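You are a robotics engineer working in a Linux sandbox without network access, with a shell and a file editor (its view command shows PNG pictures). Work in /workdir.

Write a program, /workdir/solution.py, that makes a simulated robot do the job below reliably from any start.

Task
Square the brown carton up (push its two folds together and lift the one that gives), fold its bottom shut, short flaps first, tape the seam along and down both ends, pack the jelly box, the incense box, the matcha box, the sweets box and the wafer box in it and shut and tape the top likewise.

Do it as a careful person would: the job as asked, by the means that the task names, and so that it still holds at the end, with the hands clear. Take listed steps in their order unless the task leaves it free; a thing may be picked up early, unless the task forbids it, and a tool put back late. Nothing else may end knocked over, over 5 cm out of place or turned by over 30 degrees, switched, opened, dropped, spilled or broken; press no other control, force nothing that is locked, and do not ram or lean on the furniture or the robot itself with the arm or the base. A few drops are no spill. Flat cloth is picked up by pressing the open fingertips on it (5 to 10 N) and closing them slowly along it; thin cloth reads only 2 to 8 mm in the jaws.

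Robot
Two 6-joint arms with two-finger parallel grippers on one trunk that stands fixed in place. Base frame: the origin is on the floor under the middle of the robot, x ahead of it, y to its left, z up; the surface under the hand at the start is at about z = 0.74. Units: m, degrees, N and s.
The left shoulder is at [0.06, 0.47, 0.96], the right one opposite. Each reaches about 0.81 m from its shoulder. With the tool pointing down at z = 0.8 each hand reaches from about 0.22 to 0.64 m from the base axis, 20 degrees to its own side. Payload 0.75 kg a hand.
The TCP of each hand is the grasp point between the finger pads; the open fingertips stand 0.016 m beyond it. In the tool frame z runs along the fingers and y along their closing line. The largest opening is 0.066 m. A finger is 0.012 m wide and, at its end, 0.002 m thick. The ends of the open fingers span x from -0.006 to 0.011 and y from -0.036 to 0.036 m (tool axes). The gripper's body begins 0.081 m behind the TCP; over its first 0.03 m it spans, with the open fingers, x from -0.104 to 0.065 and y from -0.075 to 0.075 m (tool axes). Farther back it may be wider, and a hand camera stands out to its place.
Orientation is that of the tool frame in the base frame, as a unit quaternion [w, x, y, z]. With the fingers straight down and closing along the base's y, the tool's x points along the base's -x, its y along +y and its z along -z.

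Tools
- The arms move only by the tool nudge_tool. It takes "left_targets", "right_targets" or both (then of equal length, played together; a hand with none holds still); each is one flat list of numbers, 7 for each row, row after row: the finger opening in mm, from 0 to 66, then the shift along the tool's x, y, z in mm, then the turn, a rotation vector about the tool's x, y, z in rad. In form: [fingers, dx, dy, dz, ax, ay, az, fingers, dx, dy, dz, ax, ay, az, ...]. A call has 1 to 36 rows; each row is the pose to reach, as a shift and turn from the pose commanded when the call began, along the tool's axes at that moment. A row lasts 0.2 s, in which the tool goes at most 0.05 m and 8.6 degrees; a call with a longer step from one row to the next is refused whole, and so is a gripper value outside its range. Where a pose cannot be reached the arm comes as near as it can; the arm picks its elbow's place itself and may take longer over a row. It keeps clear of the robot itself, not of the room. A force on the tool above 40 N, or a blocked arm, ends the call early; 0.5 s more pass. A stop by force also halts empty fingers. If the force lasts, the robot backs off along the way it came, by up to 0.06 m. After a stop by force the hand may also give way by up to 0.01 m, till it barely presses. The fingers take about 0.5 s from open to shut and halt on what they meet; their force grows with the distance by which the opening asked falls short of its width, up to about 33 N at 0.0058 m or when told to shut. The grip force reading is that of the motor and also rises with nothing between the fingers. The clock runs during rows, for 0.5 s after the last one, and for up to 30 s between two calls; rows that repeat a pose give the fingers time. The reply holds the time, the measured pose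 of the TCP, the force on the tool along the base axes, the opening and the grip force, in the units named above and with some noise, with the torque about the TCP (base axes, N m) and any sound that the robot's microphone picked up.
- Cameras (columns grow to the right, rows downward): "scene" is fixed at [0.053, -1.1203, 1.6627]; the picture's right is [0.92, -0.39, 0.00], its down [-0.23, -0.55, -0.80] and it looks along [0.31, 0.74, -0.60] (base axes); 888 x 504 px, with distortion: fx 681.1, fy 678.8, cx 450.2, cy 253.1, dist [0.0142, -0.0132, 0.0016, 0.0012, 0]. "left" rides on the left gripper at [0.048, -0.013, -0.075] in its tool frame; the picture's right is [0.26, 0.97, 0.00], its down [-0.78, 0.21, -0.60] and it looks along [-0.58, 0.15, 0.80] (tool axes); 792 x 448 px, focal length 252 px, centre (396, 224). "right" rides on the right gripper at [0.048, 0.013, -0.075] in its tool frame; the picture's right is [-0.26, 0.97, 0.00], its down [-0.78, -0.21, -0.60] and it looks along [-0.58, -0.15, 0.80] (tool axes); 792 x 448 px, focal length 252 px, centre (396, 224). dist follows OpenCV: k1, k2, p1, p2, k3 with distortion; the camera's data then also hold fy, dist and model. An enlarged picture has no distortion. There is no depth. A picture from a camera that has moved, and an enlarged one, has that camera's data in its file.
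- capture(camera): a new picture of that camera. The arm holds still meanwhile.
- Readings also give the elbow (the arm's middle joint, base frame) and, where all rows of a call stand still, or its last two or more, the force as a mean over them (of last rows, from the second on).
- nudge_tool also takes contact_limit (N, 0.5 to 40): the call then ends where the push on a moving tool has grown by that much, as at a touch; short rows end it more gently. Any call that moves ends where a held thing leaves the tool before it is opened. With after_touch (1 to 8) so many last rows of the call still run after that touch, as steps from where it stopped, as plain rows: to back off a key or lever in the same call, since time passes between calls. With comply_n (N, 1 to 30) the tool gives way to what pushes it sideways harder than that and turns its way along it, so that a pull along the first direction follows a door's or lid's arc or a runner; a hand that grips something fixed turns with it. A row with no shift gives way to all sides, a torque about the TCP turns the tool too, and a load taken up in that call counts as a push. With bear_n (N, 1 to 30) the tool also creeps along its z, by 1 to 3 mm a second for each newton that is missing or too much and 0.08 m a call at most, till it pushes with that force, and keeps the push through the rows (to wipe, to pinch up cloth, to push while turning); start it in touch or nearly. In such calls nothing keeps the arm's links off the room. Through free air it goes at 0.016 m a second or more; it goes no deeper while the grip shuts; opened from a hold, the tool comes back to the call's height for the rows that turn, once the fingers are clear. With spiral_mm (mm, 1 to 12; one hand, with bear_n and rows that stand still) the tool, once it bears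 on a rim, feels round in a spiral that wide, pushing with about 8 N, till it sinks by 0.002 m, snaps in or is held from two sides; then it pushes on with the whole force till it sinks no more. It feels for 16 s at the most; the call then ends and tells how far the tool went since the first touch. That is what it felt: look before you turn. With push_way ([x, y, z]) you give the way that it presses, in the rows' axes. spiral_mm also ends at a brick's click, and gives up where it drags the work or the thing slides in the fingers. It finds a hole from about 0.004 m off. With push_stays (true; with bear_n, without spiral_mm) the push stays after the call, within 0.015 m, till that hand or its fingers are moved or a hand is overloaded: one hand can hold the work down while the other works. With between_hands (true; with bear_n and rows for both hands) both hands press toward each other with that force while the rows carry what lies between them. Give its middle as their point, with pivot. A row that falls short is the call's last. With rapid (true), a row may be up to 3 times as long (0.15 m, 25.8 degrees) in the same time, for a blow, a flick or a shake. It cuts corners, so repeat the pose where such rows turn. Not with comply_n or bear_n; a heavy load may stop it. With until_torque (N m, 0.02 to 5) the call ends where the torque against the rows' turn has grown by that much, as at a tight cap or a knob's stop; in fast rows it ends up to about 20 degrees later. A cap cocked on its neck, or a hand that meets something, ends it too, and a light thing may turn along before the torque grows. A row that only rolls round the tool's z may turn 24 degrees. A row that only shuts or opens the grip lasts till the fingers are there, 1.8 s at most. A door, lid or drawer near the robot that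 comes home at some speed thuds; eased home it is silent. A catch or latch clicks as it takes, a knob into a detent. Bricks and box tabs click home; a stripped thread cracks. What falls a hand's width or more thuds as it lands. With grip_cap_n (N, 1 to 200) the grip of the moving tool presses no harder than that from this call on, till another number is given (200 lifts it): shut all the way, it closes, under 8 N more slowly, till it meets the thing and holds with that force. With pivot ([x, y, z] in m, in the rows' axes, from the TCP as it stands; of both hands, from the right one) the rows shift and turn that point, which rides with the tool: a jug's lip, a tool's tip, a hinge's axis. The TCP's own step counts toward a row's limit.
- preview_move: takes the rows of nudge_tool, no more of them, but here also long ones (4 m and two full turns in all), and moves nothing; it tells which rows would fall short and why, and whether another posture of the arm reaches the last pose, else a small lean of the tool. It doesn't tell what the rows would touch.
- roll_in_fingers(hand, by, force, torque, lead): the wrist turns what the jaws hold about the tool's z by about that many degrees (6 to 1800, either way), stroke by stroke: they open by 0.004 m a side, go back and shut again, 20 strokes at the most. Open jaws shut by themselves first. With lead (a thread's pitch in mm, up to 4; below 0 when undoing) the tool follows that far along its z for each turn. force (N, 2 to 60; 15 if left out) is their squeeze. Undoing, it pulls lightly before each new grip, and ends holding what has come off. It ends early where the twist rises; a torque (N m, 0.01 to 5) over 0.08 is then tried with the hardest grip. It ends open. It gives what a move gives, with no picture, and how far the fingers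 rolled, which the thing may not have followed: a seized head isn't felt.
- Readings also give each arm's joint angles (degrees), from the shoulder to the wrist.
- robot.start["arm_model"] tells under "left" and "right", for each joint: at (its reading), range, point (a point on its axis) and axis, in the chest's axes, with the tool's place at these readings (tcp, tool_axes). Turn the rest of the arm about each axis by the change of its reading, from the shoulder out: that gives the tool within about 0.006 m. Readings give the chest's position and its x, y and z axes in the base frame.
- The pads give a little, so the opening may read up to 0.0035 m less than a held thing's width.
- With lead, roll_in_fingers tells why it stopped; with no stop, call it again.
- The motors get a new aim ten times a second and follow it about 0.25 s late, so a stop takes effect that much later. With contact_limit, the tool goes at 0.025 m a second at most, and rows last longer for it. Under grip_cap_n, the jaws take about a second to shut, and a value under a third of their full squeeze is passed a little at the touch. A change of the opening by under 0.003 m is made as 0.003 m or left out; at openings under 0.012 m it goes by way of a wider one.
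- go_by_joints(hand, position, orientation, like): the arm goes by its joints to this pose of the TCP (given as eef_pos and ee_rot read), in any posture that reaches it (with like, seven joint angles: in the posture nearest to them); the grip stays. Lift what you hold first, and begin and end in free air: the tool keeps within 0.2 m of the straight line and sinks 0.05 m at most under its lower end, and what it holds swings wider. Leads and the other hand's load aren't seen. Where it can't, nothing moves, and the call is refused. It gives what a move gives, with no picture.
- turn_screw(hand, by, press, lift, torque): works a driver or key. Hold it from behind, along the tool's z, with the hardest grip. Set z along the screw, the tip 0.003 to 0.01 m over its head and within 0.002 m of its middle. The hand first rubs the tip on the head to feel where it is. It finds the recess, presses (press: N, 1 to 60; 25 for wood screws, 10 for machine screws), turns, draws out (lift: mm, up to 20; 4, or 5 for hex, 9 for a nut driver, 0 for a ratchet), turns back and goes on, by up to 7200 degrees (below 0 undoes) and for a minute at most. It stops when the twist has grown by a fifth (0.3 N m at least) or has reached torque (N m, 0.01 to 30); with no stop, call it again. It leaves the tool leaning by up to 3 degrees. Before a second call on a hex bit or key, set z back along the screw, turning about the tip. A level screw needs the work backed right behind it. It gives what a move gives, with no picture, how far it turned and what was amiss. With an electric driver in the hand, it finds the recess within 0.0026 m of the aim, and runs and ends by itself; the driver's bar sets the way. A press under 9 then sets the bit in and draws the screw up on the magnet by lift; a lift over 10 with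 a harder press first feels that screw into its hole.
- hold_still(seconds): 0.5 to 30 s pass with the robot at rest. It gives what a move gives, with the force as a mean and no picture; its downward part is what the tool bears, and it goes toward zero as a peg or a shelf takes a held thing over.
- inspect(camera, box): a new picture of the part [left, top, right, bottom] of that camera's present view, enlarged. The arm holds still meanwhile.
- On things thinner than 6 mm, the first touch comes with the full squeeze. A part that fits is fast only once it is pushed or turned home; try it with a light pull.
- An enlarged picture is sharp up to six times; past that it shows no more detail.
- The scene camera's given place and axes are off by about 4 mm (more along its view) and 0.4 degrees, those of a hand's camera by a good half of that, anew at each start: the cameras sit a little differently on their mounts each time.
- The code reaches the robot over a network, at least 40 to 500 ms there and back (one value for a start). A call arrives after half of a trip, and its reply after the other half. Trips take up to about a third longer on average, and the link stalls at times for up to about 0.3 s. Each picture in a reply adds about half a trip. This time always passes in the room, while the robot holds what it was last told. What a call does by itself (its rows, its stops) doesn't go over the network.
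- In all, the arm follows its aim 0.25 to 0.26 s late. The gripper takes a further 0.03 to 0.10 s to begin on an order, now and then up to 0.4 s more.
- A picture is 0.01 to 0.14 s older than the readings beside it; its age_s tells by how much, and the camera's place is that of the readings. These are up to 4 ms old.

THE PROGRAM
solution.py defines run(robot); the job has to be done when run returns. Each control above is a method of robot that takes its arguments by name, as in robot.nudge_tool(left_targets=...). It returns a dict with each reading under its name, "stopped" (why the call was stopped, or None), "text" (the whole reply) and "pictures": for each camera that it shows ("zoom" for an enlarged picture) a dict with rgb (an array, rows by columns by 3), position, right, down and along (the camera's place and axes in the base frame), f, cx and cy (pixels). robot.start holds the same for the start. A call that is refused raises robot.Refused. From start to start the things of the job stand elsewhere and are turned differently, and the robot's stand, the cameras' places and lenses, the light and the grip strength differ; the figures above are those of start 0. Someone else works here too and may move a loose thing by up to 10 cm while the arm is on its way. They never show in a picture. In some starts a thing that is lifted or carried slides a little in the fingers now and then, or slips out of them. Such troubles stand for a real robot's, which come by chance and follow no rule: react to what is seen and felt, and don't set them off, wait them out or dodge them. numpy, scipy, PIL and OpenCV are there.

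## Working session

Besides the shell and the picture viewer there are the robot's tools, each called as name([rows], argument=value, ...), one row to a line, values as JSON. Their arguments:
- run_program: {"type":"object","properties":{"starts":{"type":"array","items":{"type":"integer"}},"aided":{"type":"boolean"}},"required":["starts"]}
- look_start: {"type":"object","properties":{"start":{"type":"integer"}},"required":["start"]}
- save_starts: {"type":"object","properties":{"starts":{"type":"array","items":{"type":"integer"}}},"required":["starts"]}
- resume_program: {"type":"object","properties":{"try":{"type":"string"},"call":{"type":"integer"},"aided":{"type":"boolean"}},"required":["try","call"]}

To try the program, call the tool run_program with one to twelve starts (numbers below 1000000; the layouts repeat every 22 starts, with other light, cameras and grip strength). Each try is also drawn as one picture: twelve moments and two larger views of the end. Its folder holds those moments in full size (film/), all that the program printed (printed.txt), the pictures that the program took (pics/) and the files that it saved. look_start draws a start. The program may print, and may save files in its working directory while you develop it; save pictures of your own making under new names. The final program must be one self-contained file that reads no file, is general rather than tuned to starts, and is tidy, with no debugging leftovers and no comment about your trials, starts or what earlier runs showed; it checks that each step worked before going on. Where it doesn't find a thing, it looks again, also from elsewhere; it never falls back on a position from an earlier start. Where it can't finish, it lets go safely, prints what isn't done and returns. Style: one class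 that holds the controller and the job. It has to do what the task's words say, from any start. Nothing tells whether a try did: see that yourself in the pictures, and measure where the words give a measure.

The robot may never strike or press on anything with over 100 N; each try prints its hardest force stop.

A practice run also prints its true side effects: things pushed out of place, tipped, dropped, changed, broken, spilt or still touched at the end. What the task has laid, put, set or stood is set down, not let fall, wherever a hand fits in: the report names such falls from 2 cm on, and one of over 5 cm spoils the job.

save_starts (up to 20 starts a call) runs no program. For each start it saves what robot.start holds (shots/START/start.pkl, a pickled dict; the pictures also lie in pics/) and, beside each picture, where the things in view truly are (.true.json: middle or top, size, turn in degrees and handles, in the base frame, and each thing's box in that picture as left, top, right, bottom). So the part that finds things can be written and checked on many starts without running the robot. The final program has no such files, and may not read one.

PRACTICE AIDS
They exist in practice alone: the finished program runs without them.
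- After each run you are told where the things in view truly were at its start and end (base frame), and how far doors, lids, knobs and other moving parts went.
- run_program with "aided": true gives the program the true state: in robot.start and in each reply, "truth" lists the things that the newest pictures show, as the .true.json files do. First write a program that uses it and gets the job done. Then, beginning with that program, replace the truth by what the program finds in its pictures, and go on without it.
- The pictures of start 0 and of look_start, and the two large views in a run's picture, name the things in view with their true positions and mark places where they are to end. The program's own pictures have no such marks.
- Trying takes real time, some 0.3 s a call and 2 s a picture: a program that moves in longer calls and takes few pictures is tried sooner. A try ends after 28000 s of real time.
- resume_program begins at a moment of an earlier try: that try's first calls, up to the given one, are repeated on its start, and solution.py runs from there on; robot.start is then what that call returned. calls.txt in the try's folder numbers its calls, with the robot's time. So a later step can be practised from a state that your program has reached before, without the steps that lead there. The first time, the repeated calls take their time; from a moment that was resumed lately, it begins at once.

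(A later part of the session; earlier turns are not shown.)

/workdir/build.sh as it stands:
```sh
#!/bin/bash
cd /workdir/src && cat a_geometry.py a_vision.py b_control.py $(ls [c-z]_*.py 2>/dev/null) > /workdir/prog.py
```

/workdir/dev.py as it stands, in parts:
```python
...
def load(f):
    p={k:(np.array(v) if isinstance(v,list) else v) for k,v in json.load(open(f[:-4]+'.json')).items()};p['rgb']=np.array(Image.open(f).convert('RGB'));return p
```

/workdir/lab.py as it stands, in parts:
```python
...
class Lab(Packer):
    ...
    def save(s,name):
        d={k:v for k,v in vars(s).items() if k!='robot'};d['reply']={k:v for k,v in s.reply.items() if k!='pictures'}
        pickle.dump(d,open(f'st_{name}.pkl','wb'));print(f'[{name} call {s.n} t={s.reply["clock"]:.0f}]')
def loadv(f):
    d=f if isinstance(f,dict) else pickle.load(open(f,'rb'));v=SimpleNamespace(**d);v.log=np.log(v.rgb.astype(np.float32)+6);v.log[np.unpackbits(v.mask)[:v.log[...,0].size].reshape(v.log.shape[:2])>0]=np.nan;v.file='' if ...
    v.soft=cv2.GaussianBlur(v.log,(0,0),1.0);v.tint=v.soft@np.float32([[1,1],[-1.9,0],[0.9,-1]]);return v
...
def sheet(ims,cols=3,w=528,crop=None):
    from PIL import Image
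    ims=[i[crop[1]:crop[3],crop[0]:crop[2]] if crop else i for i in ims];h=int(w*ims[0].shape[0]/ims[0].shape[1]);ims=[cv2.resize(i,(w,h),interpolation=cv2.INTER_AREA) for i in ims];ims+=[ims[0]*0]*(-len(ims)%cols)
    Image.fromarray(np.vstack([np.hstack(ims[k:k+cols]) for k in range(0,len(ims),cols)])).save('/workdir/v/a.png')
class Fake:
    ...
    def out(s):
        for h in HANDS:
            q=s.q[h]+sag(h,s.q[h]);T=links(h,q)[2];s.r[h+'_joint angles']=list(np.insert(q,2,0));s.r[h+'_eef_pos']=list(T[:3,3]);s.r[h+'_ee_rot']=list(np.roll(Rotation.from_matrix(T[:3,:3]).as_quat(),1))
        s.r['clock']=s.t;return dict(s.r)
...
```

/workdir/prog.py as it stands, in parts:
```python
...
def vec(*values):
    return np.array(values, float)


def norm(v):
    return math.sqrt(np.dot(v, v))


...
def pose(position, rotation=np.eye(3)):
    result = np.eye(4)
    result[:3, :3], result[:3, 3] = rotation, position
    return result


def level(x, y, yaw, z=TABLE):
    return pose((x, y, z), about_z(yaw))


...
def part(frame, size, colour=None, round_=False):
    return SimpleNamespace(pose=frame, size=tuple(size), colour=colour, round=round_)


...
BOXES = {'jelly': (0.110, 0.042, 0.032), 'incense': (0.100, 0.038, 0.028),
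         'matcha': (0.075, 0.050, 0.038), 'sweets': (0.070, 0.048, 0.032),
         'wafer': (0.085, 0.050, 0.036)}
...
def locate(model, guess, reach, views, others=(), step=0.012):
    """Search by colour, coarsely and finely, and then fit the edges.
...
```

run_program(starts=[1,2,3,4,5,6], aided=true)

```text
start 1: the program ran to its end; ended at 1064 s after 426 calls; force stops 0; side effects: none; picture: runs/116_start1/film.png
truly, at the start (base frame, m): jelly box middle [0.301, 0.047, 0.756], turned -133.0 degrees; brown carton inside top [0.488, -0.286, 0.818], turned -90.0 degrees; incense box middle [0.416, -0.061, 0.754], turned -78.0 degrees; matcha box middle [0.611, -0.101, 0.759], turned 85.0 degrees; sweets box middle [0.289, -0.074, 0.756], turned -9.0 degrees; wafer box middle [0.509, 0.037, 0.758], turned 106.0 degrees; brown carton back bottom flap middle [0.443, -0.436, 0.751], turned to 0.0 degrees (shut 90.0, open 0.0); brown carton back wall middle [0.532, -0.436, 0.751], turned to 178.0 degrees (shut 90.0, open 0.0); brown carton front bottom flap middle [0.444, -0.286, 0.742], turned to 0.0 degrees (shut 90.0, open 0.0); brown carton left bottom flap middle [0.448, -0.251, 0.748], turned to 0.0 degrees (shut 90.0, open 0.0); brown carton right bottom flap middle [0.447, -0.471, 0.744], turned to -0.0 degrees (shut 90.0, open 0.0); brown carton left wall middle [0.533, -0.251, 0.748], turned to 2.0 degrees (shut 90.0, open 0.0); brown carton right wall middle [0.532, -0.472, 0.744], turned to 2.0 degrees (shut 90.0, open 0.0); brown carton back top flap middle [0.621, -0.437, 0.751], turned to 0.0 degrees (shut 90.0, open 0.0); brown carton front top flap middle [0.622, -0.287, 0.742], turned to 0.0 degrees (shut 90.0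, open 0.0); brown carton left top flap middle [0.618, -0.252, 0.748], turned to 0.0 degrees (shut 90.0, open 0.0)
truly, at the end (base frame, m): brown carton middle [0.533, -0.286, 0.742], turned -90.0 degrees; jelly box middle [0.365, 0.211, 0.756], turned 90.0 degrees; brown carton inside top [0.488, -0.286, 0.818], turned -90.0 degrees; incense box middle [0.502, 0.21, 0.758], turned 90.0 degrees; matcha box middle [0.434, 0.212, 0.765], turned -90.0 degrees; sweets box middle [0.298, 0.212, 0.756], turned 90.0 degrees; wafer box middle [0.57, 0.211, 0.758], turned 90.0 degrees; brown carton back bottom flap middle [0.443, -0.436, 0.751], turned to 0.0 degrees (shut 90.0, open 0.0); brown carton right bottom flap middle [0.447, -0.471, 0.744], turned to -0.0 degrees (shut 90.0, open 0.0); brown carton back wall middle [0.532, -0.436, 0.751], turned to 178.0 degrees (shut 90.0, open 0.0); brown carton right wall middle [0.532, -0.472, 0.744], turned to 2.0 degrees (shut 90.0, open 0.0); brown carton front bottom flap middle [0.444, -0.286, 0.742], turned to 0.0 degrees (shut 90.0, open 0.0); brown carton left bottom flap middle [0.448, -0.251, 0.748], turned to 0.0 degrees (shut 90.0, open 0.0); red tape gun middle [0.488, -0.664, 0.769], turned -4.0 degrees; brown carton left wall middle [0.533, -0.251, 0.748], turned to 2.0 degrees (shut 90.0, open 0.0); brown carton back top flap middle [0.621, -0.437, 0.751], turned to 0.0 degrees (shut 90.0, open 0.0)
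truly, parts that move: brown carton back bottom flap turns from 90 (shut) to 0 (open) degrees: 0 at the start, 0 to 0 on the way, 0 at the end; brown carton back wall turns from 90 (shut) to 0 (open) degrees: 178 at the start, 178 to 178 on the way, 178 at the end; brown carton front bottom flap turns from 90 (shut) to 0 (open) degrees: 0 at the start, 0 to 0 on the way, 0 at the end; brown carton left bottom flap turns from 90 (shut) to 0 (open) degrees: 0 at the start, 0 to 0 on the way, 0 at the end; brown carton right bottom flap turns from 90 (shut) to 0 (open) degrees: -0 at the start, -0 to -0 on the way, -0 at the end; brown carton left wall turns from 90 (shut) to 0 (open) degrees: 2 at the start, 2 to 2 on the way, 2 at the end; brown carton right wall turns from 90 (shut) to 0 (open) degrees: 2 at the start, 2 to 2 on the way, 2 at the end; brown carton back top flap turns from 90 (shut) to 0 (open) degrees: 0 at the start, 0 to 0 on the way, 0 at the end
The carton is packed and taped. | troubles 2 cpu 119

start 2: the program ran to its end; ended at 859 s after 329 calls; force stops 0; side effects: none; picture: runs/116_start2/film.png
truly, at the start (base frame, m): brown carton middle [0.406, -0.371, 0.742], turned -95.0 degrees; jelly box middle [0.28, -0.028, 0.756], turned -134.0 degrees; brown carton inside top [0.361, -0.367, 0.818], turned -95.0 degrees; incense box middle [0.587, -0.158, 0.754], turned -89.0 degrees; matcha box middle [0.398, -0.061, 0.759], turned 103.0 degrees; sweets box middle [0.378, 0.094, 0.756], turned 37.0 degrees; wafer box middle [0.319, -0.172, 0.758], turned -79.0 degrees; brown carton front bottom flap middle [0.317, -0.363, 0.742], turned to 0.0 degrees (shut 90.0, open 0.0); brown carton left bottom flap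 middle [0.324, -0.329, 0.748], turned to 0.0 degrees (shut 90.0, open 0.0); brown carton left wall middle [0.408, -0.336, 0.748], turned to 2.0 degrees (shut 90.0, open 0.0); brown carton back bottom flap middle [0.305, -0.513, 0.751], turned to 0.0 degrees (shut 90.0, open 0.0); brown carton back wall middle [0.394, -0.52, 0.751], turned to 178.0 degrees (shut 90.0, open 0.0); brown carton right bottom flap middle [0.306, -0.548, 0.744], turned to -0.0 degrees (shut 90.0, open 0.0); brown carton right wall middle [0.391, -0.555, 0.744], turned to 2.0 degrees (shut 90.0, open 0.0); brown carton front top flap middle [0.494, -0.378, 0.742], turned to 0.0 degrees (shut 90.0, open 0.0); brown carton left top flap middle [0.493, -0.342, 0.748], turned to 0.0 degrees (shut 90.0, open 0.0)
truly, at the end (base frame, m): brown carton middle [0.406, -0.371, 0.742], turned -95.0 degrees; jelly box middle [0.362, 0.214, 0.756], turned -90.0 degrees; brown carton inside top [0.361, -0.367, 0.818], turned -95.0 degrees; incense box middle [0.5, 0.214, 0.754], turned -90.0 degrees; matcha box middle [0.435, 0.211, 0.765], turned -90.0 degrees; sweets box middle [0.295, 0.214, 0.756], turned 90.0 degrees; wafer box middle [0.569, 0.215, 0.758], turned -90.0 degrees; brown carton back bottom flap middle [0.305, -0.513, 0.751], turned to 0.0 degrees (shut 90.0, open 0.0); brown carton right bottom flap middle [0.306, -0.548, 0.744], turned to -0.0 degrees (shut 90.0, open 0.0); brown carton back wall middle [0.394, -0.52, 0.751], turned to 178.0 degrees (shut 90.0, open 0.0); brown carton right wall middle [0.391, -0.555, 0.744], turned to 2.0 degrees (shut 90.0, open 0.0); brown carton front bottom flap middle [0.317, -0.363, 0.742], turned to 0.0 degrees (shut 90.0, open 0.0); brown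 carton left bottom flap middle [0.324, -0.329, 0.748], turned to 0.0 degrees (shut 90.0, open 0.0); brown carton left wall middle [0.408, -0.336, 0.748], turned to 2.0 degrees (shut 90.0, open 0.0); brown carton back top flap middle [0.482, -0.527, 0.751], turned to 0.0 degrees (shut 90.0, open 0.0); brown carton right top flap middle [0.476, -0.562, 0.744], turned to -0.0 degrees (shut 90.0, open 0.0)
truly, parts that move: brown carton front bottom flap turns from 90 (shut) to 0 (open) degrees: 0 at the start, 0 to 0 on the way, 0 at the end; brown carton left bottom flap turns from 90 (shut) to 0 (open) degrees: 0 at the start, 0 to 0 on the way, 0 at the end; brown carton left wall turns from 90 (shut) to 0 (open) degrees: 2 at the start, 2 to 2 on the way, 2 at the end; brown carton back bottom flap turns from 90 (shut) to 0 (open) degrees: 0 at the start, 0 to 0 on the way, 0 at the end; brown carton back wall turns from 90 (shut) to 0 (open) degrees: 178 at the start, 178 to 178 on the way, 178 at the end; brown carton right bottom flap turns from 90 (shut) to 0 (open) degrees: -0 at the start, -0 to -0 on the way, -0 at the end; brown carton right wall turns from 90 (shut) to 0 (open) degrees: 2 at the start, 2 to 2 on the way, 2 at the end; brown carton front top flap turns from 90 (shut) to 0 (open) degrees: 0 at the start, 0 to 0 on the way, 0 at the end
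The carton is packed and taped. | troubles 0 cpu 101

start 3: the program ran to its end; ended at 1447 s after 545 calls; force stops 0; side effects: matcha box was let fall 4 cm into its place; picture: runs/116_start3/film.png
truly, at the start (base frame, m): brown carton middle [0.408, -0.318, 0.742], turned -57.0 degrees; jelly box middle [0.265, -0.049, 0.756], turned 106.0 degrees; brown carton inside top [0.37, -0.342, 0.818], turned -57.0 degrees; incense box middle [0.406, -0.107, 0.754], turned 37.0 degrees; matcha box middle [0.377, 0.001, 0.759], turned -155.0 degrees; sweets box middle [0.626, -0.255, 0.756], turned 159.0 degrees; wafer box middle [0.543, -0.026, 0.758], turned -55.0 degrees; brown carton front bottom flap middle [0.333, -0.366, 0.742], turned to 0.0 degrees (shut 90.0, open 0.0); brown carton left bottom flap middle [0.317, -0.334, 0.748], turned to 0.0 degrees (shut 90.0, open 0.0); brown carton back bottom flap middle [0.413, -0.492, 0.751], turned to 0.0 degrees (shut 90.0, open 0.0); brown carton left wall middle [0.389, -0.288, 0.748], turned to 2.0 degrees (shut 90.0, open 0.0); brown carton back wall middle [0.488, -0.444, 0.751], turned to 178.0 degrees (shut 90.0, open 0.0); brown carton left top flap middle [0.46, -0.242, 0.748], turned to 0.0 degrees (shut 90.0, open 0.0); brown carton front top flap middle [0.483, -0.27, 0.742], turned to 0.0 degrees (shut 90.0, open 0.0); brown carton back top flap middle [0.563, -0.396, 0.751], turned to 0.0 degrees (shut 90.0, open 0.0); red tape gun middle [0.418, -0.714, 0.769], turned 6.0 degrees
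truly, at the end (base frame, m): brown carton middle [0.408, -0.318, 0.742], turned -57.0 degrees; jelly box middle [0.417, 0.063, 0.756], turned -50.0 degrees; brown carton inside top [0.37, -0.342, 0.818], turned -57.0 degrees; incense box middle [0.499, 0.213, 0.754], turned 91.0 degrees; matcha box middle [0.402, 0.107, 0.797], turned -171.0 degrees; sweets box middle [0.297, 0.21, 0.756], turned -89.0 degrees; wafer box middle [0.569, 0.216, 0.758], turned -89.0 degrees; brown carton back bottom flap middle [0.413, -0.492, 0.751], turned to 0.0 degrees (shut 90.0, open 0.0); brown carton front bottom flap middle [0.333, -0.366, 0.742], turned to 0.0 degrees (shut 90.0, open 0.0); brown carton left bottom flap middle [0.317, -0.334, 0.748], turned to 0.0 degrees (shut 90.0, open 0.0); brown carton back wall middle [0.488, -0.444, 0.751], turned to 178.0 degrees (shut 90.0, open 0.0); brown carton left wall middle [0.389, -0.288, 0.748], turned to 2.0 degrees (shut 90.0, open 0.0); red tape gun middle [0.418, -0.714, 0.769], turned 6.0 degrees; brown carton back top flap middle [0.563, -0.396, 0.751], turned to 0.0 degrees (shut 90.0, open 0.0); brown carton front top flap middle [0.483, -0.27, 0.742], turned to 0.0 degrees (shut 90.0, open 0.0); brown carton left top flap middle [0.46, -0.242, 0.748], turned to 0.0 degrees (shut 90.0, open 0.0)
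truly, parts that move: brown carton front bottom flap turns from 90 (shut) to 0 (open) degrees: 0 at the start, 0 to 0 on the way, 0 at the end; brown carton left bottom flap turns from 90 (shut) to 0 (open) degrees: 0 at the start, 0 to 0 on the way, 0 at the end; brown carton back bottom flap turns from 90 (shut) to 0 (open) degrees: 0 at the start, 0 to 0 on the way, 0 at the end; brown carton left wall turns from 90 (shut) to 0 (open) degrees: 2 at the start, 2 to 2 on the way, 2 at the end; brown carton back wall turns from 90 (shut) to 0 (open) degrees: 178 at the start, 178 to 178 on the way, 178 at the end; brown carton left top flap turns from 90 (shut) to 0 (open) degrees: 0 at the start, 0 to 0 on the way, 0 at the end; brown carton front top flap turns from 90 (shut) to 0 (open) degrees: 0 at the start, 0 to 0 on the way, 0 at the end; brown carton back top flap turns from 90 (shut) to 0 (open) degrees: 0 at the start, 0 to 0 on the way, 0 at the end
The carton is packed and taped. | troubles 15 cpu 234

start 4: the program ran to its end; ended at 1090 s after 368 calls; force stops 0; side effects: none; picture: runs/116_start4/film.png
truly, at the start (base frame, m): brown carton middle [0.395, -0.304, 0.742], turned -76.0 degrees; jelly box middle [0.384, -0.029, 0.756], turned -133.0 degrees; brown carton inside top [0.352, -0.315, 0.818], turned -76.0 degrees; incense box middle [0.355, 0.124, 0.754], turned 8.0 degrees; matcha box middle [0.636, -0.069, 0.759], turned -66.0 degrees; sweets box middle [0.496, -0.035, 0.756], turned -56.0 degrees; wafer box middle [0.605, 0.129, 0.758], turned 1.0 degrees; brown carton left wall middle [0.386, -0.27, 0.748], turned to 2.0 degrees (shut 90.0, open 0.0); brown carton front top flap middle [0.481, -0.282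, 0.742], turned to 0.0 degrees (shut 90.0, open 0.0); brown carton left top flap middle [0.469, -0.249, 0.748], turned to 0.0 degrees (shut 90.0, open 0.0); brown carton back wall middle [0.432, -0.449, 0.751], turned to 178.0 degrees (shut 90.0, open 0.0); brown carton back top flap middle [0.518, -0.427, 0.751], turned to 0.0 degrees (shut 90.0, open 0.0); brown carton front bottom flap middle [0.309, -0.326, 0.742], turned to 0.0 degrees (shut 90.0, open 0.0); brown carton left bottom flap middle [0.304, -0.291, 0.748], turned to 0.0 degrees (shut 90.0, open 0.0); brown carton right wall middle [0.441, -0.483, 0.744], turned to 2.0 degrees (shut 90.0, open 0.0); brown carton back bottom flap middle [0.346, -0.471, 0.751], turned to 0.0 degrees (shut 90.0, open 0.0)
truly, at the end (base frame, m): brown carton middle [0.395, -0.304, 0.742], turned -76.0 degrees; jelly box middle [0.367, 0.209, 0.761], turned -90.0 degrees; brown carton inside top [0.352, -0.315, 0.818], turned -76.0 degrees; incense box middle [0.505, 0.208, 0.754], turned 92.0 degrees; matcha box middle [0.435, 0.204, 0.759], turned 90.0 degrees; sweets box middle [0.295, 0.207, 0.756], turned 90.0 degrees; wafer box middle [0.571, 0.214, 0.758], turned -90.0 degrees; brown carton back bottom flap middle [0.346, -0.471, 0.751], turned to 0.0 degrees (shut 90.0, open 0.0); brown carton right bottom flap middle [0.359, -0.504, 0.744], turned to -0.0 degrees (shut 90.0, open 0.0); brown carton back wall middle [0.432, -0.449, 0.751], turned to 178.0 degrees (shut 90.0, open 0.0); brown carton right wall middle [0.441, -0.483, 0.744], turned to 2.0 degrees (shut 90.0, open 0.0); brown carton front bottom flap middle [0.309, -0.326, 0.742], turned to 0.0 degrees (shut 90.0, open 0.0); brown carton left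 bottom flap middle [0.304, -0.291, 0.748], turned to 0.0 degrees (shut 90.0, open 0.0); brown carton left wall middle [0.386, -0.27, 0.748], turned to 2.0 degrees (shut 90.0, open 0.0); brown carton back top flap middle [0.518, -0.427, 0.751], turned to 0.0 degrees (shut 90.0, open 0.0); red tape gun middle [0.512, -0.605, 0.769], turned 10.0 degrees
truly, parts that move: brown carton left wall turns from 90 (shut) to 0 (open) degrees: 2 at the start, 2 to 2 on the way, 2 at the end; brown carton front top flap turns from 90 (shut) to 0 (open) degrees: 0 at the start, 0 to 0 on the way, 0 at the end; brown carton left top flap turns from 90 (shut) to 0 (open) degrees: 0 at the start, 0 to 0 on the way, 0 at the end; brown carton back wall turns from 90 (shut) to 0 (open) degrees: 178 at the start, 178 to 178 on the way, 178 at the end; brown carton back top flap turns from 90 (shut) to 0 (open) degrees: 0 at the start, 0 to 0 on the way, 0 at the end; brown carton front bottom flap turns from 90 (shut) to 0 (open) degrees: 0 at the start, 0 to 0 on the way, 0 at the end; brown carton left bottom flap turns from 90 (shut) to 0 (open) degrees: 0 at the start, 0 to 0 on the way, 0 at the end; brown carton right wall turns from 90 (shut) to 0 (open) degrees: 2 at the start, 2 to 2 on the way, 2 at the end
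The carton is packed and taped. | troubles 2 cpu 145

start 5: the program ran to its end; ended at 1382 s after 509 calls; force stops 0; side effects: none; picture: runs/116_start5/film.png
truly, at the start (base frame, m): brown carton middle [0.5, -0.148, 0.742], turned -90.0 degrees; jelly box middle [0.42, 0.223, 0.756], turned -93.0 degrees; brown carton inside top [0.455, -0.148, 0.818], turned -90.0 degrees; incense box middle [0.666, 0.163, 0.754], turned -92.0 degrees; matcha box middle [0.336, 0.085, 0.759], turned 6.0 degrees; sweets box middle [0.551, 0.238, 0.756], turned -140.0 degrees; wafer box middle [0.525, 0.044, 0.758], turned -94.0 degrees; brown carton left bottom flap middle [0.415, -0.113, 0.748], turned to 0.0 degrees (shut 90.0, open 0.0); brown carton front bottom flap middle [0.411, -0.148, 0.742], turned to 0.0 degrees (shut 90.0, open 0.0); brown carton left wall middle [0.5, -0.113, 0.748], turned to 2.0 degrees (shut 90.0, open 0.0); brown carton back bottom flap middle [0.41, -0.298, 0.751], turned to 0.0 degrees (shut 90.0, open 0.0); brown carton back wall middle [0.499, -0.298, 0.751], turned to 178.0 degrees (shut 90.0, open 0.0); brown carton right bottom flap middle [0.414, -0.333, 0.744], turned to -0.0 degrees (shut 90.0, open 0.0); brown carton left top flap middle [0.585, -0.113, 0.748], turned to 0.0 degrees (shut 90.0, open 0.0); brown carton front top flap middle [0.588, -0.148, 0.742], turned to 0.0 degrees (shut 90.0, open 0.0); brown carton right wall middle [0.499, -0.333, 0.744], turned to 2.0 degrees (shut 90.0, open 0.0)
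truly, at the end (base frame, m): brown carton middle [0.5, -0.148, 0.742], turned -90.0 degrees; jelly box middle [0.366, 0.209, 0.756], turned -90.0 degrees; brown carton inside top [0.455, -0.148, 0.818], turned -90.0 degrees; incense box middle [0.505, 0.209, 0.754], turned 90.0 degrees; matcha box middle [0.434, 0.207, 0.759], turned -90.0 degrees; sweets box middle [0.299, 0.211, 0.756], turned 90.0 degrees; wafer box middle [0.572, 0.206, 0.758], turned -89.0 degrees; brown carton right bottom flap middle [0.414, -0.333, 0.744], turned to -0.0 degrees (shut 90.0, open 0.0); red tape gun middle [0.488, -0.533, 0.769], turned 5.0 degrees; brown carton back bottom flap middle [0.41, -0.298, 0.751], turned to 0.0 degrees (shut 90.0, open 0.0); brown carton right wall middle [0.499, -0.333, 0.744], turned to 2.0 degrees (shut 90.0, open 0.0); brown carton back wall middle [0.499, -0.298, 0.751], turned to 178.0 degrees (shut 90.0, open 0.0); brown carton right top flap middle [0.584, -0.333, 0.744], turned to -0.0 degrees (shut 90.0, open 0.0)
truly, parts that move: brown carton left bottom flap turns from 90 (shut) to 0 (open) degrees: 0 at the start, 0 to 0 on the way, 0 at the end; brown carton front bottom flap turns from 90 (shut) to 0 (open) degrees: 0 at the start, 0 to 0 on the way, 0 at the end; brown carton left wall turns from 90 (shut) to 0 (open) degrees: 2 at the start, 2 to 2 on the way, 2 at the end; brown carton back bottom flap turns from 90 (shut) to 0 (open) degrees: 0 at the start, 0 to 0 on the way, 0 at the end; brown carton back wall turns from 90 (shut) to 0 (open) degrees: 178 at the start, 178 to 178 on the way, 178 at the end; brown carton right bottom flap turns from 90 (shut) to 0 (open) degrees: -0 at the start, -0 to -0 on the way, -0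 at the end; brown carton left top flap turns from 90 (shut) to 0 (open) degrees: 0 at the start, 0 to 0 on the way, 0 at the end; brown carton front top flap turns from 90 (shut) to 0 (open) degrees: 0 at the start, 0 to 0 on the way, 0 at the end
The carton is packed and taped. | troubles 4 cpu 176

start 6: the program ran to its end; ended at 1475 s after 534 calls; force stops 0; side effects: incense box was let fall 4 cm into its place; picture: runs/116_start6/film.png
truly, at the start (base frame, m): jelly box middle [0.335, 0.074, 0.756], turned -107.0 degrees; brown carton inside top [0.434, -0.156, 0.818], turned -92.0 degrees; incense box middle [0.573, 0.136, 0.754], turned -24.0 degrees; matcha box middle [0.514, 0.03, 0.759], turned -97.0 degrees; sweets box middle [0.461, 0.161, 0.756], turned 145.0 degrees; wafer box middle [0.622, 0.252, 0.758], turned -85.0 degrees; brown carton left bottom flap middle [0.395, -0.12, 0.748], turned to 0.0 degrees (shut 90.0, open 0.0); brown carton front bottom flap middle [0.389, -0.155, 0.742], turned to 0.0 degrees (shut 90.0, open 0.0); brown carton left wall middle [0.479, -0.123, 0.748], turned to 2.0 degrees (shut 90.0, open 0.0); brown carton back bottom flap middle [0.384, -0.304, 0.751], turned to 0.0 degrees (shut 90.0, open 0.0); brown carton right bottom flap middle [0.387, -0.34, 0.744], turned to -0.0 degrees (shut 90.0, open 0.0); brown carton back wall middle [0.473, -0.308, 0.751], turned to 178.0 degrees (shut 90.0, open 0.0); brown carton left top flap middle [0.564, -0.126, 0.748], turned to 0.0 degrees (shut 90.0, open 0.0); brown carton front top flap middle [0.567, -0.161, 0.742], turned to 0.0 degrees (shut 90.0, open 0.0); brown carton right wall middle [0.472, -0.343, 0.744], turned to 2.0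 degrees (shut 90.0, open 0.0); brown carton back top flap middle [0.562, -0.311, 0.751], turned to 0.0 degrees (shut 90.0, open 0.0)
truly, at the end (base frame, m): 
truly, parts that move: brown carton left bottom flap turns from 90 (shut) to 0 (open) degrees: 0 at the start, 0 to 0 on the way, 0 at the end; brown carton front bottom flap turns from 90 (shut) to 0 (open) degrees: 0 at the start, 0 to 0 on the way, 0 at the end; brown carton left wall turns from 90 (shut) to 0 (open) degrees: 2 at the start, 2 to 2 on the way, 2 at the end; brown carton back bottom flap turns from 90 (shut) to 0 (open) degrees: 0 at the start, 0 to 0 on the way, 0 at the end; brown carton right bottom flap turns from 90 (shut) to 0 (open) degrees: -0 at the start, -0 to -0 on the way, -0 at the end; brown carton back wall turns from 90 (shut) to 0 (open) degrees: 178 at the start, 178 to 178 on the way, 178 at the end; brown carton left top flap turns from 90 (shut) to 0 (open) degrees: 0 at the start, 0 to 0 on the way, 0 at the end; brown carton front top flap turns from 90 (shut) to 0 (open) degrees: 0 at the start, 0 to 0 on the way, 0 at the end
The carton is packed and taped. | troubles 3 cpu 326
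```

```bash
cd /workdir
for k in 1 2 3; do echo "##### $k"; sed -n '/== drop/,$p' runs/116_start$k/log.txt | grep -v "find_boxes j\|^\[drop\|^     q" | sed 's/the commanded pose is now.*//' | cut -c1-250 | head -60; done
```

```text
##### 1
== drop 0 jelly -52,-3,0 0
   j true 313,209,788 y-90 t0 est 314,210,789 y-90 -0,0,33 | m true 434,211,759 y90 t0 est 433,217,771 y93 -17,-9,-0
#195 shift_box matcha l 0/0 off -1,5,3 err -1,4,3
#209 shift_box jelly l 0/0 off 0,-2,-0 err 0,2,-0
#221 shift_box jelly l 0/0 off -0,2,0 err 1,1,0
== restored 221 
== drop 1 matcha 46,-29,0 0
   m true 445,179,765 y100 t90 est 445,180,765 y-80  side
#247 shift_box matcha l 0/0 off 2,2,-1 err 1,1,0 tilt90
== restored 247 m true 435,211,765 y-91 t90 est 436,212,765 y89  side
== drop 2 incense -35,-15,0 12
   i true 465,196,754 y-78 t0 est 469,199,754 y-82  | m true 423,207,765 y-79 t90 est 424,209,765 y-80  side
#270 rake_box matcha l pull -10,-100 now 418,113,-79 err 2,2,0 tilt90
#282 shift_box incense l 0/0 off 1,3,-0 err 1,1,-0
#294 shift_box matcha l 0/0 off 2,3,-0 err 1,1,-0 tilt90
== restored 294 m true 435,212,765 y90 t90 est 436,213,765 y90  side
== drop 3 incense 43,-3,0 12
   i true 516,205,759 y97 t90 est 517,207,759 y-83  side | m true 435,212,765 y90 t90 est 436,214,765 y-90  side
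#319 rake_box incense l pull -25,3 now 495,210,-83 err 1,2,0 tilt90
#332 shift_box incense l -24/0 off 0,3,-0 err 1,1,-0 tilt90
== restored 332 i true 501,212,759 y-90 t90 est 502,213,759 y90  side | m true 435,212,765 y90 t90 est 436,213,765 y-90  side
== drop 4 incense -49,5,0 0
   i true 451,219,759 y-90 t90 est 458,221,763 y-90 45,-0,-0 | m true 417,214,765 y90 t90 est 418,216,765 y-90  side
#358 rake_box matcha l pull -12,-129 now 408,86,-89 err 1,0,1 tilt90
#361 rake_box incense l pull -25,4 now 448,221,-88 err -3,3,2 tilt90
#364 shift_box incense l -12/0 off -46,9,0 err 5,1,0 tilt90
#367 shift_box incense l -0/-5 off -52,10,2 err -1,2,2 tilt90
#369 shift_box incense l 0/0 off -45,9,0 err 6,1,0 tilt90
   !376 stopped in row 4 (left hand): the held thing left the tool; 
#376 shift_box RAISED a move was cut short: stopped in row 4 (left hand): the held thing left the tool; 
Trouble: a move was cut short: stopped in row 4 (left hand): the held thing left the tool; 
#400 shift_box incense l 0/0 off -0,-1,-0 err 1,3,-0 tilt90
#413 shift_box matcha l 0/0 off 1,3,0 err 1,1,0 tilt90
#425 shift_box incense l 0/0 off 1,1,0 err 1,1,0 tilt90
== restored 425 i true 502,210,758 y90 t90 est 503,211,759 y90  side | m true 434,212,765 y-90 t90 est 435,213,765 y90  side
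The carton is packed and taped.
##### 2
== drop 0 matcha -42,-11,0 -35
   m true 432,184,765 y-98 t90 est 435,181,765 y-97  side | s true 295,214,756 y90 t0 est 299,206,766 y-90 -3,15,-0
#157 shift_box sweets l 0/0 off 4,-7,-2 err 7,-11,-2
#169 shift_box matcha l 0/0 off -0,-0,-0 err 3,-3,-0 tilt90
== restored 169 m true 431,213,765 y90 t90 est 434,210,765 y90  side
== drop 1 matcha -55,-25,0 0
   m true 376,189,797 y90 t90 est 378,187,800 y-90 0,2,33 side
#194 shift_box matcha l 0/0 off 1,-5,-0 err 3,-3,-0 tilt90
== restored 194 m true 432,208,765 y-90 t90 est 435,205,765 y90  side
== drop 2 jelly -59,-4,0 12
#238 find_boxes RAISED the sweets box was not found
NOT FOUND the sweets box was not found
   j true 303,208,788 y-78 t0 est 307,204,789 y-78 1,-0,33 | m true 432,208,765 y-90 t90 est 436,205,765 y-90  side
#251 shift_box jelly l 0/0 off -1,1,-0 err 2,-4,-0
== restored 251 m true 432,208,765 y-90 t90 est 435,205,765 y-90  side
== drop 3 jelly -33,7,0 -35
   j true 357,204,756 y79 t0 est 360,201,756 y79  | m true 432,208,765 y-90 t90 est 434,204,759 y-91 
#276 shift_box jelly l 0/5 off -1,-0,-0 err 3,-2,-0
#279 rake_box matcha l pull -25,4 now 436,205,-90 err 4,-3,0 tilt90
== restored 279 m true 432,208,765 y-90 t90 est 436,205,765 y-90  side
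== drop 4 jelly 54,-5,0 0
   j true 415,207,756 y-90 t0 est 418,204,756 y90  | m true 455,207,765 y-90 t90 est 458,204,765 y-89  side
#302 rake_box jelly l pull -40,0 now 386,203,93 err 3,-4,-0
#314 shift_box jelly l 0/0 off -1,0,0 err 3,-4,0
#317 rake_box matcha l pull -25,5 now 459,203,-90 err 4,-4,0 tilt90
#327 rake_box matcha l pull -25,4 now 439,207,-90 err 4,-4,0 tilt90
== restored 327 m true 435,211,765 y-90 t90 est 439,207,765 y-90  side
The carton is packed and taped.
##### 3
== drop 0 matcha -47,2,0 0
   m true 384,216,791 y-89 t0 est 387,216,793 y91 -0,-2,33 | s true 297,210,756 y-89 t0 est 297,209,766 y93 -20,4,0
#222 shift_box sweets l 0/0 off 2,0,2 err 3,0,1
#229 shift_box matcha l 0/0 off -48,8,1 err 2,2,-0
   !236 stopped in row 4 (left hand): the held thing left the tool; 
#236 shift_box RAISED a move was cut short: stopped in row 4 (left hand): the held thing left the tool; 
Trouble: a move was cut short: stopped in row 4 (left hand): the held thing left the tool; 
#250 shift_box RAISED the matcha box is not in the fingers
Trouble: the matcha box is not in the fingers
#258 shift_box jelly l 0/0 off 1,-0,-0 err 3,-2,-0
#261 rake_box matcha l pull -20,-16 now 445,212,77 err 1,-1,1 tilt90
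   !262 left hand out of reach, approached as far as the arm can: row 7 (row 7: the arm can't take that pose from this posture; short by 0.004 m and 3.0 degrees)
   !263 left hand out of reach, approached as far as the arm can: row 1 (row 1: the arm can't take that pose from this posture; short by 0.007 m and 6.0 degrees)
#272 shift_box RAISED the matcha box is not in the fingers
Trouble: the matcha box is not in the fingers
#281 shift_box sweets l 0/0 off 7,1,1 err 8,1,-0
#284 shift_box sweets l -12/-5 off 1,3,4 err 2,3,3
#290 shift_box RAISED the matcha box is not in the fingers
Trouble: the matcha box is not in the fingers
#302 shift_box RAISED the matcha box is not in the fingers
Trouble: the matcha box is not in the fingers
#321 shift_box incense l 0/5 off 2,-2,1 err 3,-2,-0
#333 shift_box incense l 0/0 off 1,1,-0 err 1,-1,-1
#345 shift_box incense l 0/0 off 1,1,1 err 2,-0,-0
#357 shift_box jelly l 12/-0 off 3,-3,-0 err 3,-2,-1
#363 shift_box RAISED the matcha box is not in the fingers
Trouble: the matcha box is not in the fingers
#381 shift_box jelly l 0/0 off 1,0,-1 err 3,-3,-1
#393 shift_box jelly l 0/0 off 0,1,-1 err 3,-2,-1
#399 shift_box RAISED the matcha box is not in the fingers
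Trouble: the matcha box is not in the fingers
#410 shift_box sweets l 0/0 off 7,-1,0 err 8,-1,-1
#417 rake_box sweets r pull -3,-25 now 302,210,-89 err 5,-0,-0
#419 shift_box matcha l 0/0 off -12,4,-15 err -7,-3,1 tilt90
   !426 stopped in row 4 (left hand): the held thing left the tool; 
#426 shift_box RAISED a move was cut short: stopped in row 4 (left hand): the held thing left the tool; 
Trouble: a move was cut short: stopped in row 4 (left hand): the held thing left the tool; 
#440 shift_box RAISED the matcha box is not in the fingers
Trouble: the matcha box is not in the fingers
#454 shift_box RAISED the matcha box is not in the fingers
Trouble: the matcha box is not in the fingers
#474 shift_box incense l 0/0 off 0,1,0 err 3,-2,-1
#480 shift_box RAISED the matcha box is not in the fingers
Trouble: the matcha box is not in the fingers
#493 shift_box RAISED the matcha box is not in the fingers
Trouble: the matcha box is not in the fingers
   !507 stopped in row 21 (left hand): the held thing left the tool; 
#507 shift_box RAISED a move was cut short: stopped in row 21 (left hand): the held thing left the tool; 
Trouble: a move was cut short: stopped in row 21 (left hand): the held thing left the tool; 
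#544 find_boxes RAISED the jelly box was not found
FAILED the jelly box was not found j true 417,63,756 y-50 t0 est 420,63,756 y-50  | m true 402,107,797 y-171 t90 est 410,73,771 y9 -42,0,0 side
The carton is packed and taped.
```

```bash
cd /workdir && for k in 4 5 6; do echo "##### $k"; sed -n '/== drop/,$p' runs/116_start$k/log.txt | grep -v "find_boxes j\|^\[drop\|^     q\|^Trouble" | sed 's/the commanded pose is now.*//' | cut -c1-230 | head -48; done
```

```text
##### 4
== drop 0 jelly 45,6,0 0
   j true 391,218,761 y-90 t90 est 391,217,761 y-90  side
#159 rake_box jelly l pull -25,1 now 375,217,-78 err 0,-1,1 tilt90
#171 shift_box jelly l 0/0 off 0,-0,-0 err 1,-0,-0 tilt90
== restored 171 j true 365,210,761 y90 t90 est 366,210,761 y90  side
== drop 1 jelly 44,-24,0 0
   !178 stopped in row 3 (left hand): the held thing left the tool; 
   j true 364,212,761 y89 t90 est 365,211,761 y-90  side
== restored 186 j true 364,212,761 y89 t90 est 365,211,761 y-90  side
== drop 2 matcha -42,1,0 12
   j true 350,212,761 y100 t90 est 350,211,761 y-80  side | m true 393,209,759 y101 t0 est 394,209,759 y-79 
#209 rake_box jelly l pull 1,-130 now 355,73,-80 err 3,-13,-0 tilt90
#222 shift_box matcha l 0/0 off 0,1,0 err 0,-1,0
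#224 shift_box jelly l 0/0 off -13,-124,10 err 1,-0,-0 tilt90
#236 shift_box jelly l 0/0 off 0,0,0 err 0,-1,0 tilt90
== restored 236 j true 366,211,761 y-90 t90 est 366,210,761 y90  side
== drop 3 jelly -52,5,0 0
   j true 312,217,793 y-90 t90 est 312,217,794 y-90 -0,-0,33 side | s true 298,207,756 y90 t0 est 304,207,767 y-89 -34,0,-0
#255 shift_box jelly l 0/0 off -60,10,-0 err -6,3,-0 tilt90
#261 shift_box RAISED the jelly box is not in the fingers
#289 shift_box jelly l 0/0 off 1,-2,0 err 0,-1,0 tilt90
== restored 289 j true 367,209,761 y-90 t90 est 367,208,761 y90  side
== drop 4 matcha 54,-18,0 12
#333 find_boxes RAISED the incense box was not found
NOT FOUND the incense box was not found
   j true 367,209,761 y-90 t90 est 367,208,761 y-90  side | m true 489,191,787 y-78 t0 est 504,185,759 y-81  | s true 295,207,756 y90 t0 est 293,206,772 y-91 -33,-5,0 side
#338 shift_box sweets l 0/5 off 2,-6,3 err 5,-3,3
#346 shift_box matcha l 0/5 off 50,-15,14 err -5,4,2
#353 shift_box sweets l 0/0 off -3,-4,0 err -0,-1,0
#355 shift_box matcha l 0/0 off 56,-24,12 err 1,-5,0
#367 shift_box matcha l 0/0 off 1,-7,-0 err -0,-1,-0
== restored 367 j true 367,209,761 y-90 t90 est 367,211,761 y-90  side
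The carton is packed and taped.
##### 5
== drop 0 matcha 49,-4,0 -35
   m true 436,226,765 y84 t90 est 446,224,759 y84 
#257 rake_box matcha l pull -16,-20 now 436,226,85 err 0,0,1 tilt90
== restored 257 m true 436,226,765 y84 t90 est 436,226,765 y85  side
== drop 1 incense -43,6,0 0
   i true 458,213,754 y91 t0 est 467,218,769 y92 -37,-6,-0 side | m true 419,228,765 y90 t90 est 418,227,759 y90  | s true 298,209,756 y-90 t0 est 300,209,767 y-90 1,20,-0
#273 shift_box sweets l 0/0 off 0,-11,-1 err 0,-10,-1
#275 shift_box sweets l 0/0 off -0,-8,1 err -0,-7,1
#278 rake_box matcha l pull -6,-130 now 418,228,90 err -1,0,0 tilt90
#288 rake_box matcha l pull -9,-130 now 412,100,91 err 1,1,1 tilt90
#293 shift_box incense l 0/0 off -44,4,1 err -1,2,1
#306 shift_box incense l 0/0 off -0,1,-0 err -0,1,1
   !313 stopped in row 4 (left hand): the held thing left the tool; 
#313 shift_box RAISED a move was cut short: stopped in row 4 (left hand): the held thing left the tool; 
#326 shift_box sweets l 0/0 off 2,-5,1 err 2,-4,1
#338 shift_box matcha l 0/0 off 1,1,-0 err 0,1,-0 tilt90
#351 shift_box sweets l 0/0 off -2,-0,-0 err 1,-0,1
#363 shift_box sweets l 0/0 off 1,1,0 err -0,0,0
== restored 363 m true 435,210,765 y-90 t90 est 435,211,765 y90  side
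== drop 2 incense 56,-16,0 0
   i true 558,193,790 y-91 t0 est 559,196,788 y-91 4,-0,33 | m true 435,210,765 y-90 t90 est 435,212,765 y90  side
#399 shift_box incense l 0/0 off 1,0,-0 err 0,1,1
== restored 399 m true 435,210,765 y-90 t90 est 435,211,765 y91  side
== drop 3 incense -54,-10,0 0
   i true 450,201,754 y88 t0 est 450,203,754 y88  | m true 409,208,765 y-91 t90 est 410,209,765 y-91  side | s true 299,211,756 y90 t0 est 299,211,771 y-88 25,-5,-0 side
#417 shift_box sweets l 0/0 off 6,0,0 err 5,-1,0
#428 rake_box sweets r pull -3,-25 now 299,211,-89 err 0,0,1
#435 rake_box matcha l pull -16,-129 now 410,209,90 err 1,1,1 tilt90
#446 rake_box incense l pull 40,1 now 489,203,88 err -1,3,1
#458 shift_box incense l 0/0 off 2,1,-0 err -0,1,1
#468 rake_box matcha l pull 25,5 now 432,212,89 err -0,1,0 tilt90
== restored 468 m true 432,211,765 y-91 t90 est 432,212,765 y89  side
== drop 4 matcha 44,-24,0 -35
   m true 435,218,759 y-115 t0 est 435,219,759 y65  | s true 299,211,756 y90 t0 est 298,211,771 y-88 25,-5,-0 side
#484 shift_box sweets l 0/0 off 5,0,-0 err 4,-1,-0
#497 shift_box matcha l 0/0 off 1,-2,0 err 1,1,0
#508 rake_box sweets r pull -3,-25 now 299,211,-89 err -0,-0,1
== restored 508 
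The carton is packed and taped.
##### 6
== drop 0 matcha 55,-2,0 -35
   m true 490,208,787 y55 t0 est 490,205,792 y55 -1,0,33
#154 shift_box matcha l 0/0 off 1,-4,0 err 1,-3,0
== restored 154 
== drop 1 jelly -40,10,0 -35
   j true 357,211,761 y-118 t90 est 359,207,761 y62  side | m true 434,209,759 y90 t0 est 443,206,770 y90 -33,-0,-0 | s true 295,260,756 y-90 t0 est 298,261,770 y-90 -1,-26,-0
#179 shift_box jelly l 0/0 off 0,1,0 err 1,-4,0 tilt90
#183 shift_box sweets l 0/0 off -2,47,0 err 1,-3,0
#195 shift_box sweets l 0/0 off 1,-1,-1 err 1,-3,-1
#198 rake_box matcha l pull -7,-24 now 433,210,106 err -1,1,16
#204 rake_box matcha l pull -2,-25 now 435,206,90 err 1,-3,0
#207 rake_box incense l pull -5,-24 now 503,207,-90 err 3,-3,0
#218 rake_box incense l pull -0,-25 now 502,205,-90 err 2,-5,-0
== restored 218 j true 365,215,761 y-90 t90 est 367,211,761 y-90  side
== drop 2 incense -33,-25,0 0
   j true 365,215,761 y-90 t90 est 366,215,771 y-89 3,10,0 side | i true 482,185,759 y89 t90 est 494,181,764 y-91 39,0,-0 side | s true 298,212,756 y90 t0 est 296,208,768 y91 -26,5,-0
#233 shift_box sweets l 0/0 off 1,1,6 err 1,-1,6
#236 rake_box incense l pull 20,16 now 484,181,-90 err 2,-4,1 tilt90
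#246 rake_box incense l pull 23,11 now 507,190,-90 err 2,-5,1 tilt90
== restored 246 j true 365,215,761 y-90 t90 est 368,211,761 y-90  side | i true 505,195,759 y89 t90 est 507,190,759 y-90  side
== drop 3 jelly -38,-17,0 -35
   j true 363,174,756 y-111 t180 est 374,197,756 y69  | i true 505,195,759 y89 t90 est 506,191,759 y90  side
#284 shift_box jelly l 12/-5 off 24,177,-61 err 11,23,-0 tilt180
#304 shift_box jelly l 12/-5 off -10,11,90 err 6,-11,90 tilt175
#310 shift_box RAISED the jelly box is not in the fingers
#344 shift_box matcha l 0/0 off 2,-1,1 err 1,-1,0
#381 find_boxes RAISED the jelly box was not found
#381 shift_box RAISED the jelly box was not found
#414 shift_box matcha l 0/0 off 1,-2,2 err 0,-2,1
#435 shift_box jelly l 0/0 off -37,-178,-56 err -5,-10,84 tilt175
#438 shift_box matcha l 0/0 off 1,-1,2 err 0,-1,1
#444 shift_box RAISED the jelly box is not in the fingers
#478 shift_box matcha l 0/0 off 15,149,-37 err -0,-1,2
#490 shift_box jelly l 0/0 off -4,-4,2 err 2,-4,-0 tilt179
== restored 490 j true 360,210,756 y-88 t179 est 362,206,756 y92  | i true 505,195,759 y89 t90 est 507,191,759 y90  side
== drop 4 jelly 59,-1,0 0
   j true 414,213,794 y-88 t180 est 416,209,791 y92 4,-0,33 | i true 505,195,759 y89 t90 est 506,191,759 y89  side
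#533 shift_box jelly l 0/0 off -5,-4,1 err 2,-3,0 tilt172
== restored 533 j true 359,209,760 y-89 t172 est 361,206,756 y91  | i true 505,195,759 y89 t90 est 505,191,759 y89  side
The carton is packed and taped.
```

```bash
cd /workdir
cat > /tmp/a.py <<'E'
from lab import *
V=[loadv(f) for f in sorted(glob.glob('runs/116_start6/v0*left.pkl')) if 252<int(f[-13:-9])<312]
print([v.call for v in V])
W=[loadv(f) for f in sorted(glob.glob('runs/116_start3/v0*left.pkl')) if 240<int(f[-13:-9])<250]
print([v.call for v in W])
sheet([v.rgb for v in V[:3]+W[:3]])
E
python - < /tmp/a.py
```

```text
[260, 262, 264, 266, 272, 275, 277, 279, 281, 287, 289, 297, 300, 302, 304, 306, 308]
[244, 246, 248]
```

View /workdir/v/a.png

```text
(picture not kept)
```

```bash
cd /workdir && mv src src_lean && cp -r src_115 src && ./build.sh && cmp prog.py cand_115.py
cat > /tmp/a.py <<'E'
from lab import *
import multiprocessing as mp
def job(f):
    v=loadv(f);out=[]
    T={n:v.truth[n+' box'] for n in BOXES if n+' box' in v.truth}
    def sz(n): l,w,h=BOXES[n];return (l,h,w) if 60<T[n]['tilt']<120 else (l,w,h)
    shp={n:[part(level(*t['centre'][:2],t['yaw'],t['centre'][2]),sz(n))] for n,t in T.items()}
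    for n,t in T.items():
        if n+' box' not in v.now or t['centre'][2]>.77 or min(abs(t['tilt']-a) for a in(0,90))>3: continue
        d=norm(v.pose[:3,3]-t['centre'])
        if d>.45 or (t['tilt']<5 and hash((f,n))%4): continue
        others=[p for k in shp if k!=n for p in shp[k]];l,w,h=BOXES[n];r=[]
        for size in((l,w,h),(l,h,w)):
            F=locate(functools.partial(lying_box,n,size),vec(*t['centre'][:2],t['yaw']),(.024,.024,15),[v],others)
            r+=[F.share,F.score,F.tried,norm(F.values[:2]-t['centre'][:2])]
        out.append([t['tilt']>45,d,list(BOXES).index(n),*r])
    return out
F=[f for f in sorted(glob.glob('runs/116_start*/v0*left.pkl')) if int(f[-13:-9])>70]
print(len(F))
R=np.array([r for f in F[::2] for r in job(f)],float);np.save('/tmp/fs.npy',R);print(R.shape,R[:,0].sum())
E
time python - < /tmp/a.py
```

```text
569
(442, 11) 183.0
real	0m42.157s
user	0m40.637s
sys	0m0.429s
```

```bash
cd /workdir && cat > /tmp/a.py <<'E'
import numpy as np
R=np.load('/tmp/fs.npy');side=R[:,0]>0;near=R[:,1]<.22
ds=R[:,7]-R[:,3];dc=R[:,8]-R[:,4]
ok=np.maximum(R[:,5],R[:,9])>25
for nm,m in(('near',near&ok),('far',~near&ok)):
    print(nm,(m&side).sum(),(m&~side).sum())
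    for w in(0,.5,1,2,100):
        d=(ds+w*dc)/(1+w)
        print('  w',w,'side pct',np.percentile(d[m&side],(2,10,25,50)).round(2),'flat pct',np.percentile(d[m&~side],(50,75,90,98)).round(2),[(b,int((d[m&side]<b).sum()),int((d[m&~side]>b).sum())) for b in(0,.03,.06,.15)])
    print('  flat share>.8 when side',int((R[m&side,3]>.8).sum()))
E
python - < /tmp/a.py
```

```text
near 72 73
  w 0 side pct [-0.09  0.    0.16  0.29] flat pct [-0.33 -0.24 -0.04  0.16] [(0, 6, 5), (0.03, 8, 5), (0.06, 11, 5), (0.15, 18, 2)]
  w 0.5 side pct [-0.04  0.02  0.15  0.29] flat pct [-0.27 -0.19 -0.04  0.09] [(0, 3, 5), (0.03, 8, 5), (0.06, 9, 3), (0.15, 18, 0)]
  w 1 side pct [-0.04  0.08  0.14  0.27] flat pct [-0.23 -0.15 -0.03  0.07] [(0, 4, 5), (0.03, 6, 3), (0.06, 7, 2), (0.15, 20, 0)]
  w 2 side pct [-0.04  0.06  0.13  0.24] flat pct [-0.18 -0.09 -0.04  0.04] [(0, 5, 4), (0.03, 6, 3), (0.06, 8, 0), (0.15, 23, 0)]
  w 100 side pct [-0.05  0.    0.03  0.23] flat pct [-0.09 -0.02  0.    0.03] [(0, 7, 12), (0.03, 18, 2), (0.06, 22, 0), (0.15, 32, 0)]
  flat share>.8 when side 0
far 80 118
  w 0 side pct [-0.15 -0.    0.16  0.3 ] flat pct [-0.34 -0.25 -0.1   0.06] [(0, 8, 4), (0.03, 12, 3), (0.06, 13, 3), (0.15, 16, 2)]
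  w 0.5 side pct [-0.06 -0.    0.15  0.24] flat pct [-0.25 -0.19 -0.09  0.02] [(0, 9, 4), (0.03, 11, 2), (0.06, 11, 2), (0.15, 21, 2)]
  w 1 side pct [-0.05  0.01  0.13  0.2 ] flat pct [-0.21 -0.15 -0.08  0.01] [(0, 7, 5), (0.03, 10, 2), (0.06, 11, 2), (0.15, 25, 0)]
  w 2 side pct [-0.04  0.03  0.11  0.17] flat pct [-0.17 -0.12 -0.06  0.02] [(0, 6, 6), (0.03, 8, 2), (0.06, 12, 1), (0.15, 35, 0)]
  w 100 side pct [-0.03 -0.    0.05  0.1 ] flat pct [-0.07 -0.03 -0.    0.05] [(0, 9, 12), (0.03, 16, 4), (0.06, 25, 1), (0.15, 60, 0)]
  flat share>.8 when side 3
```

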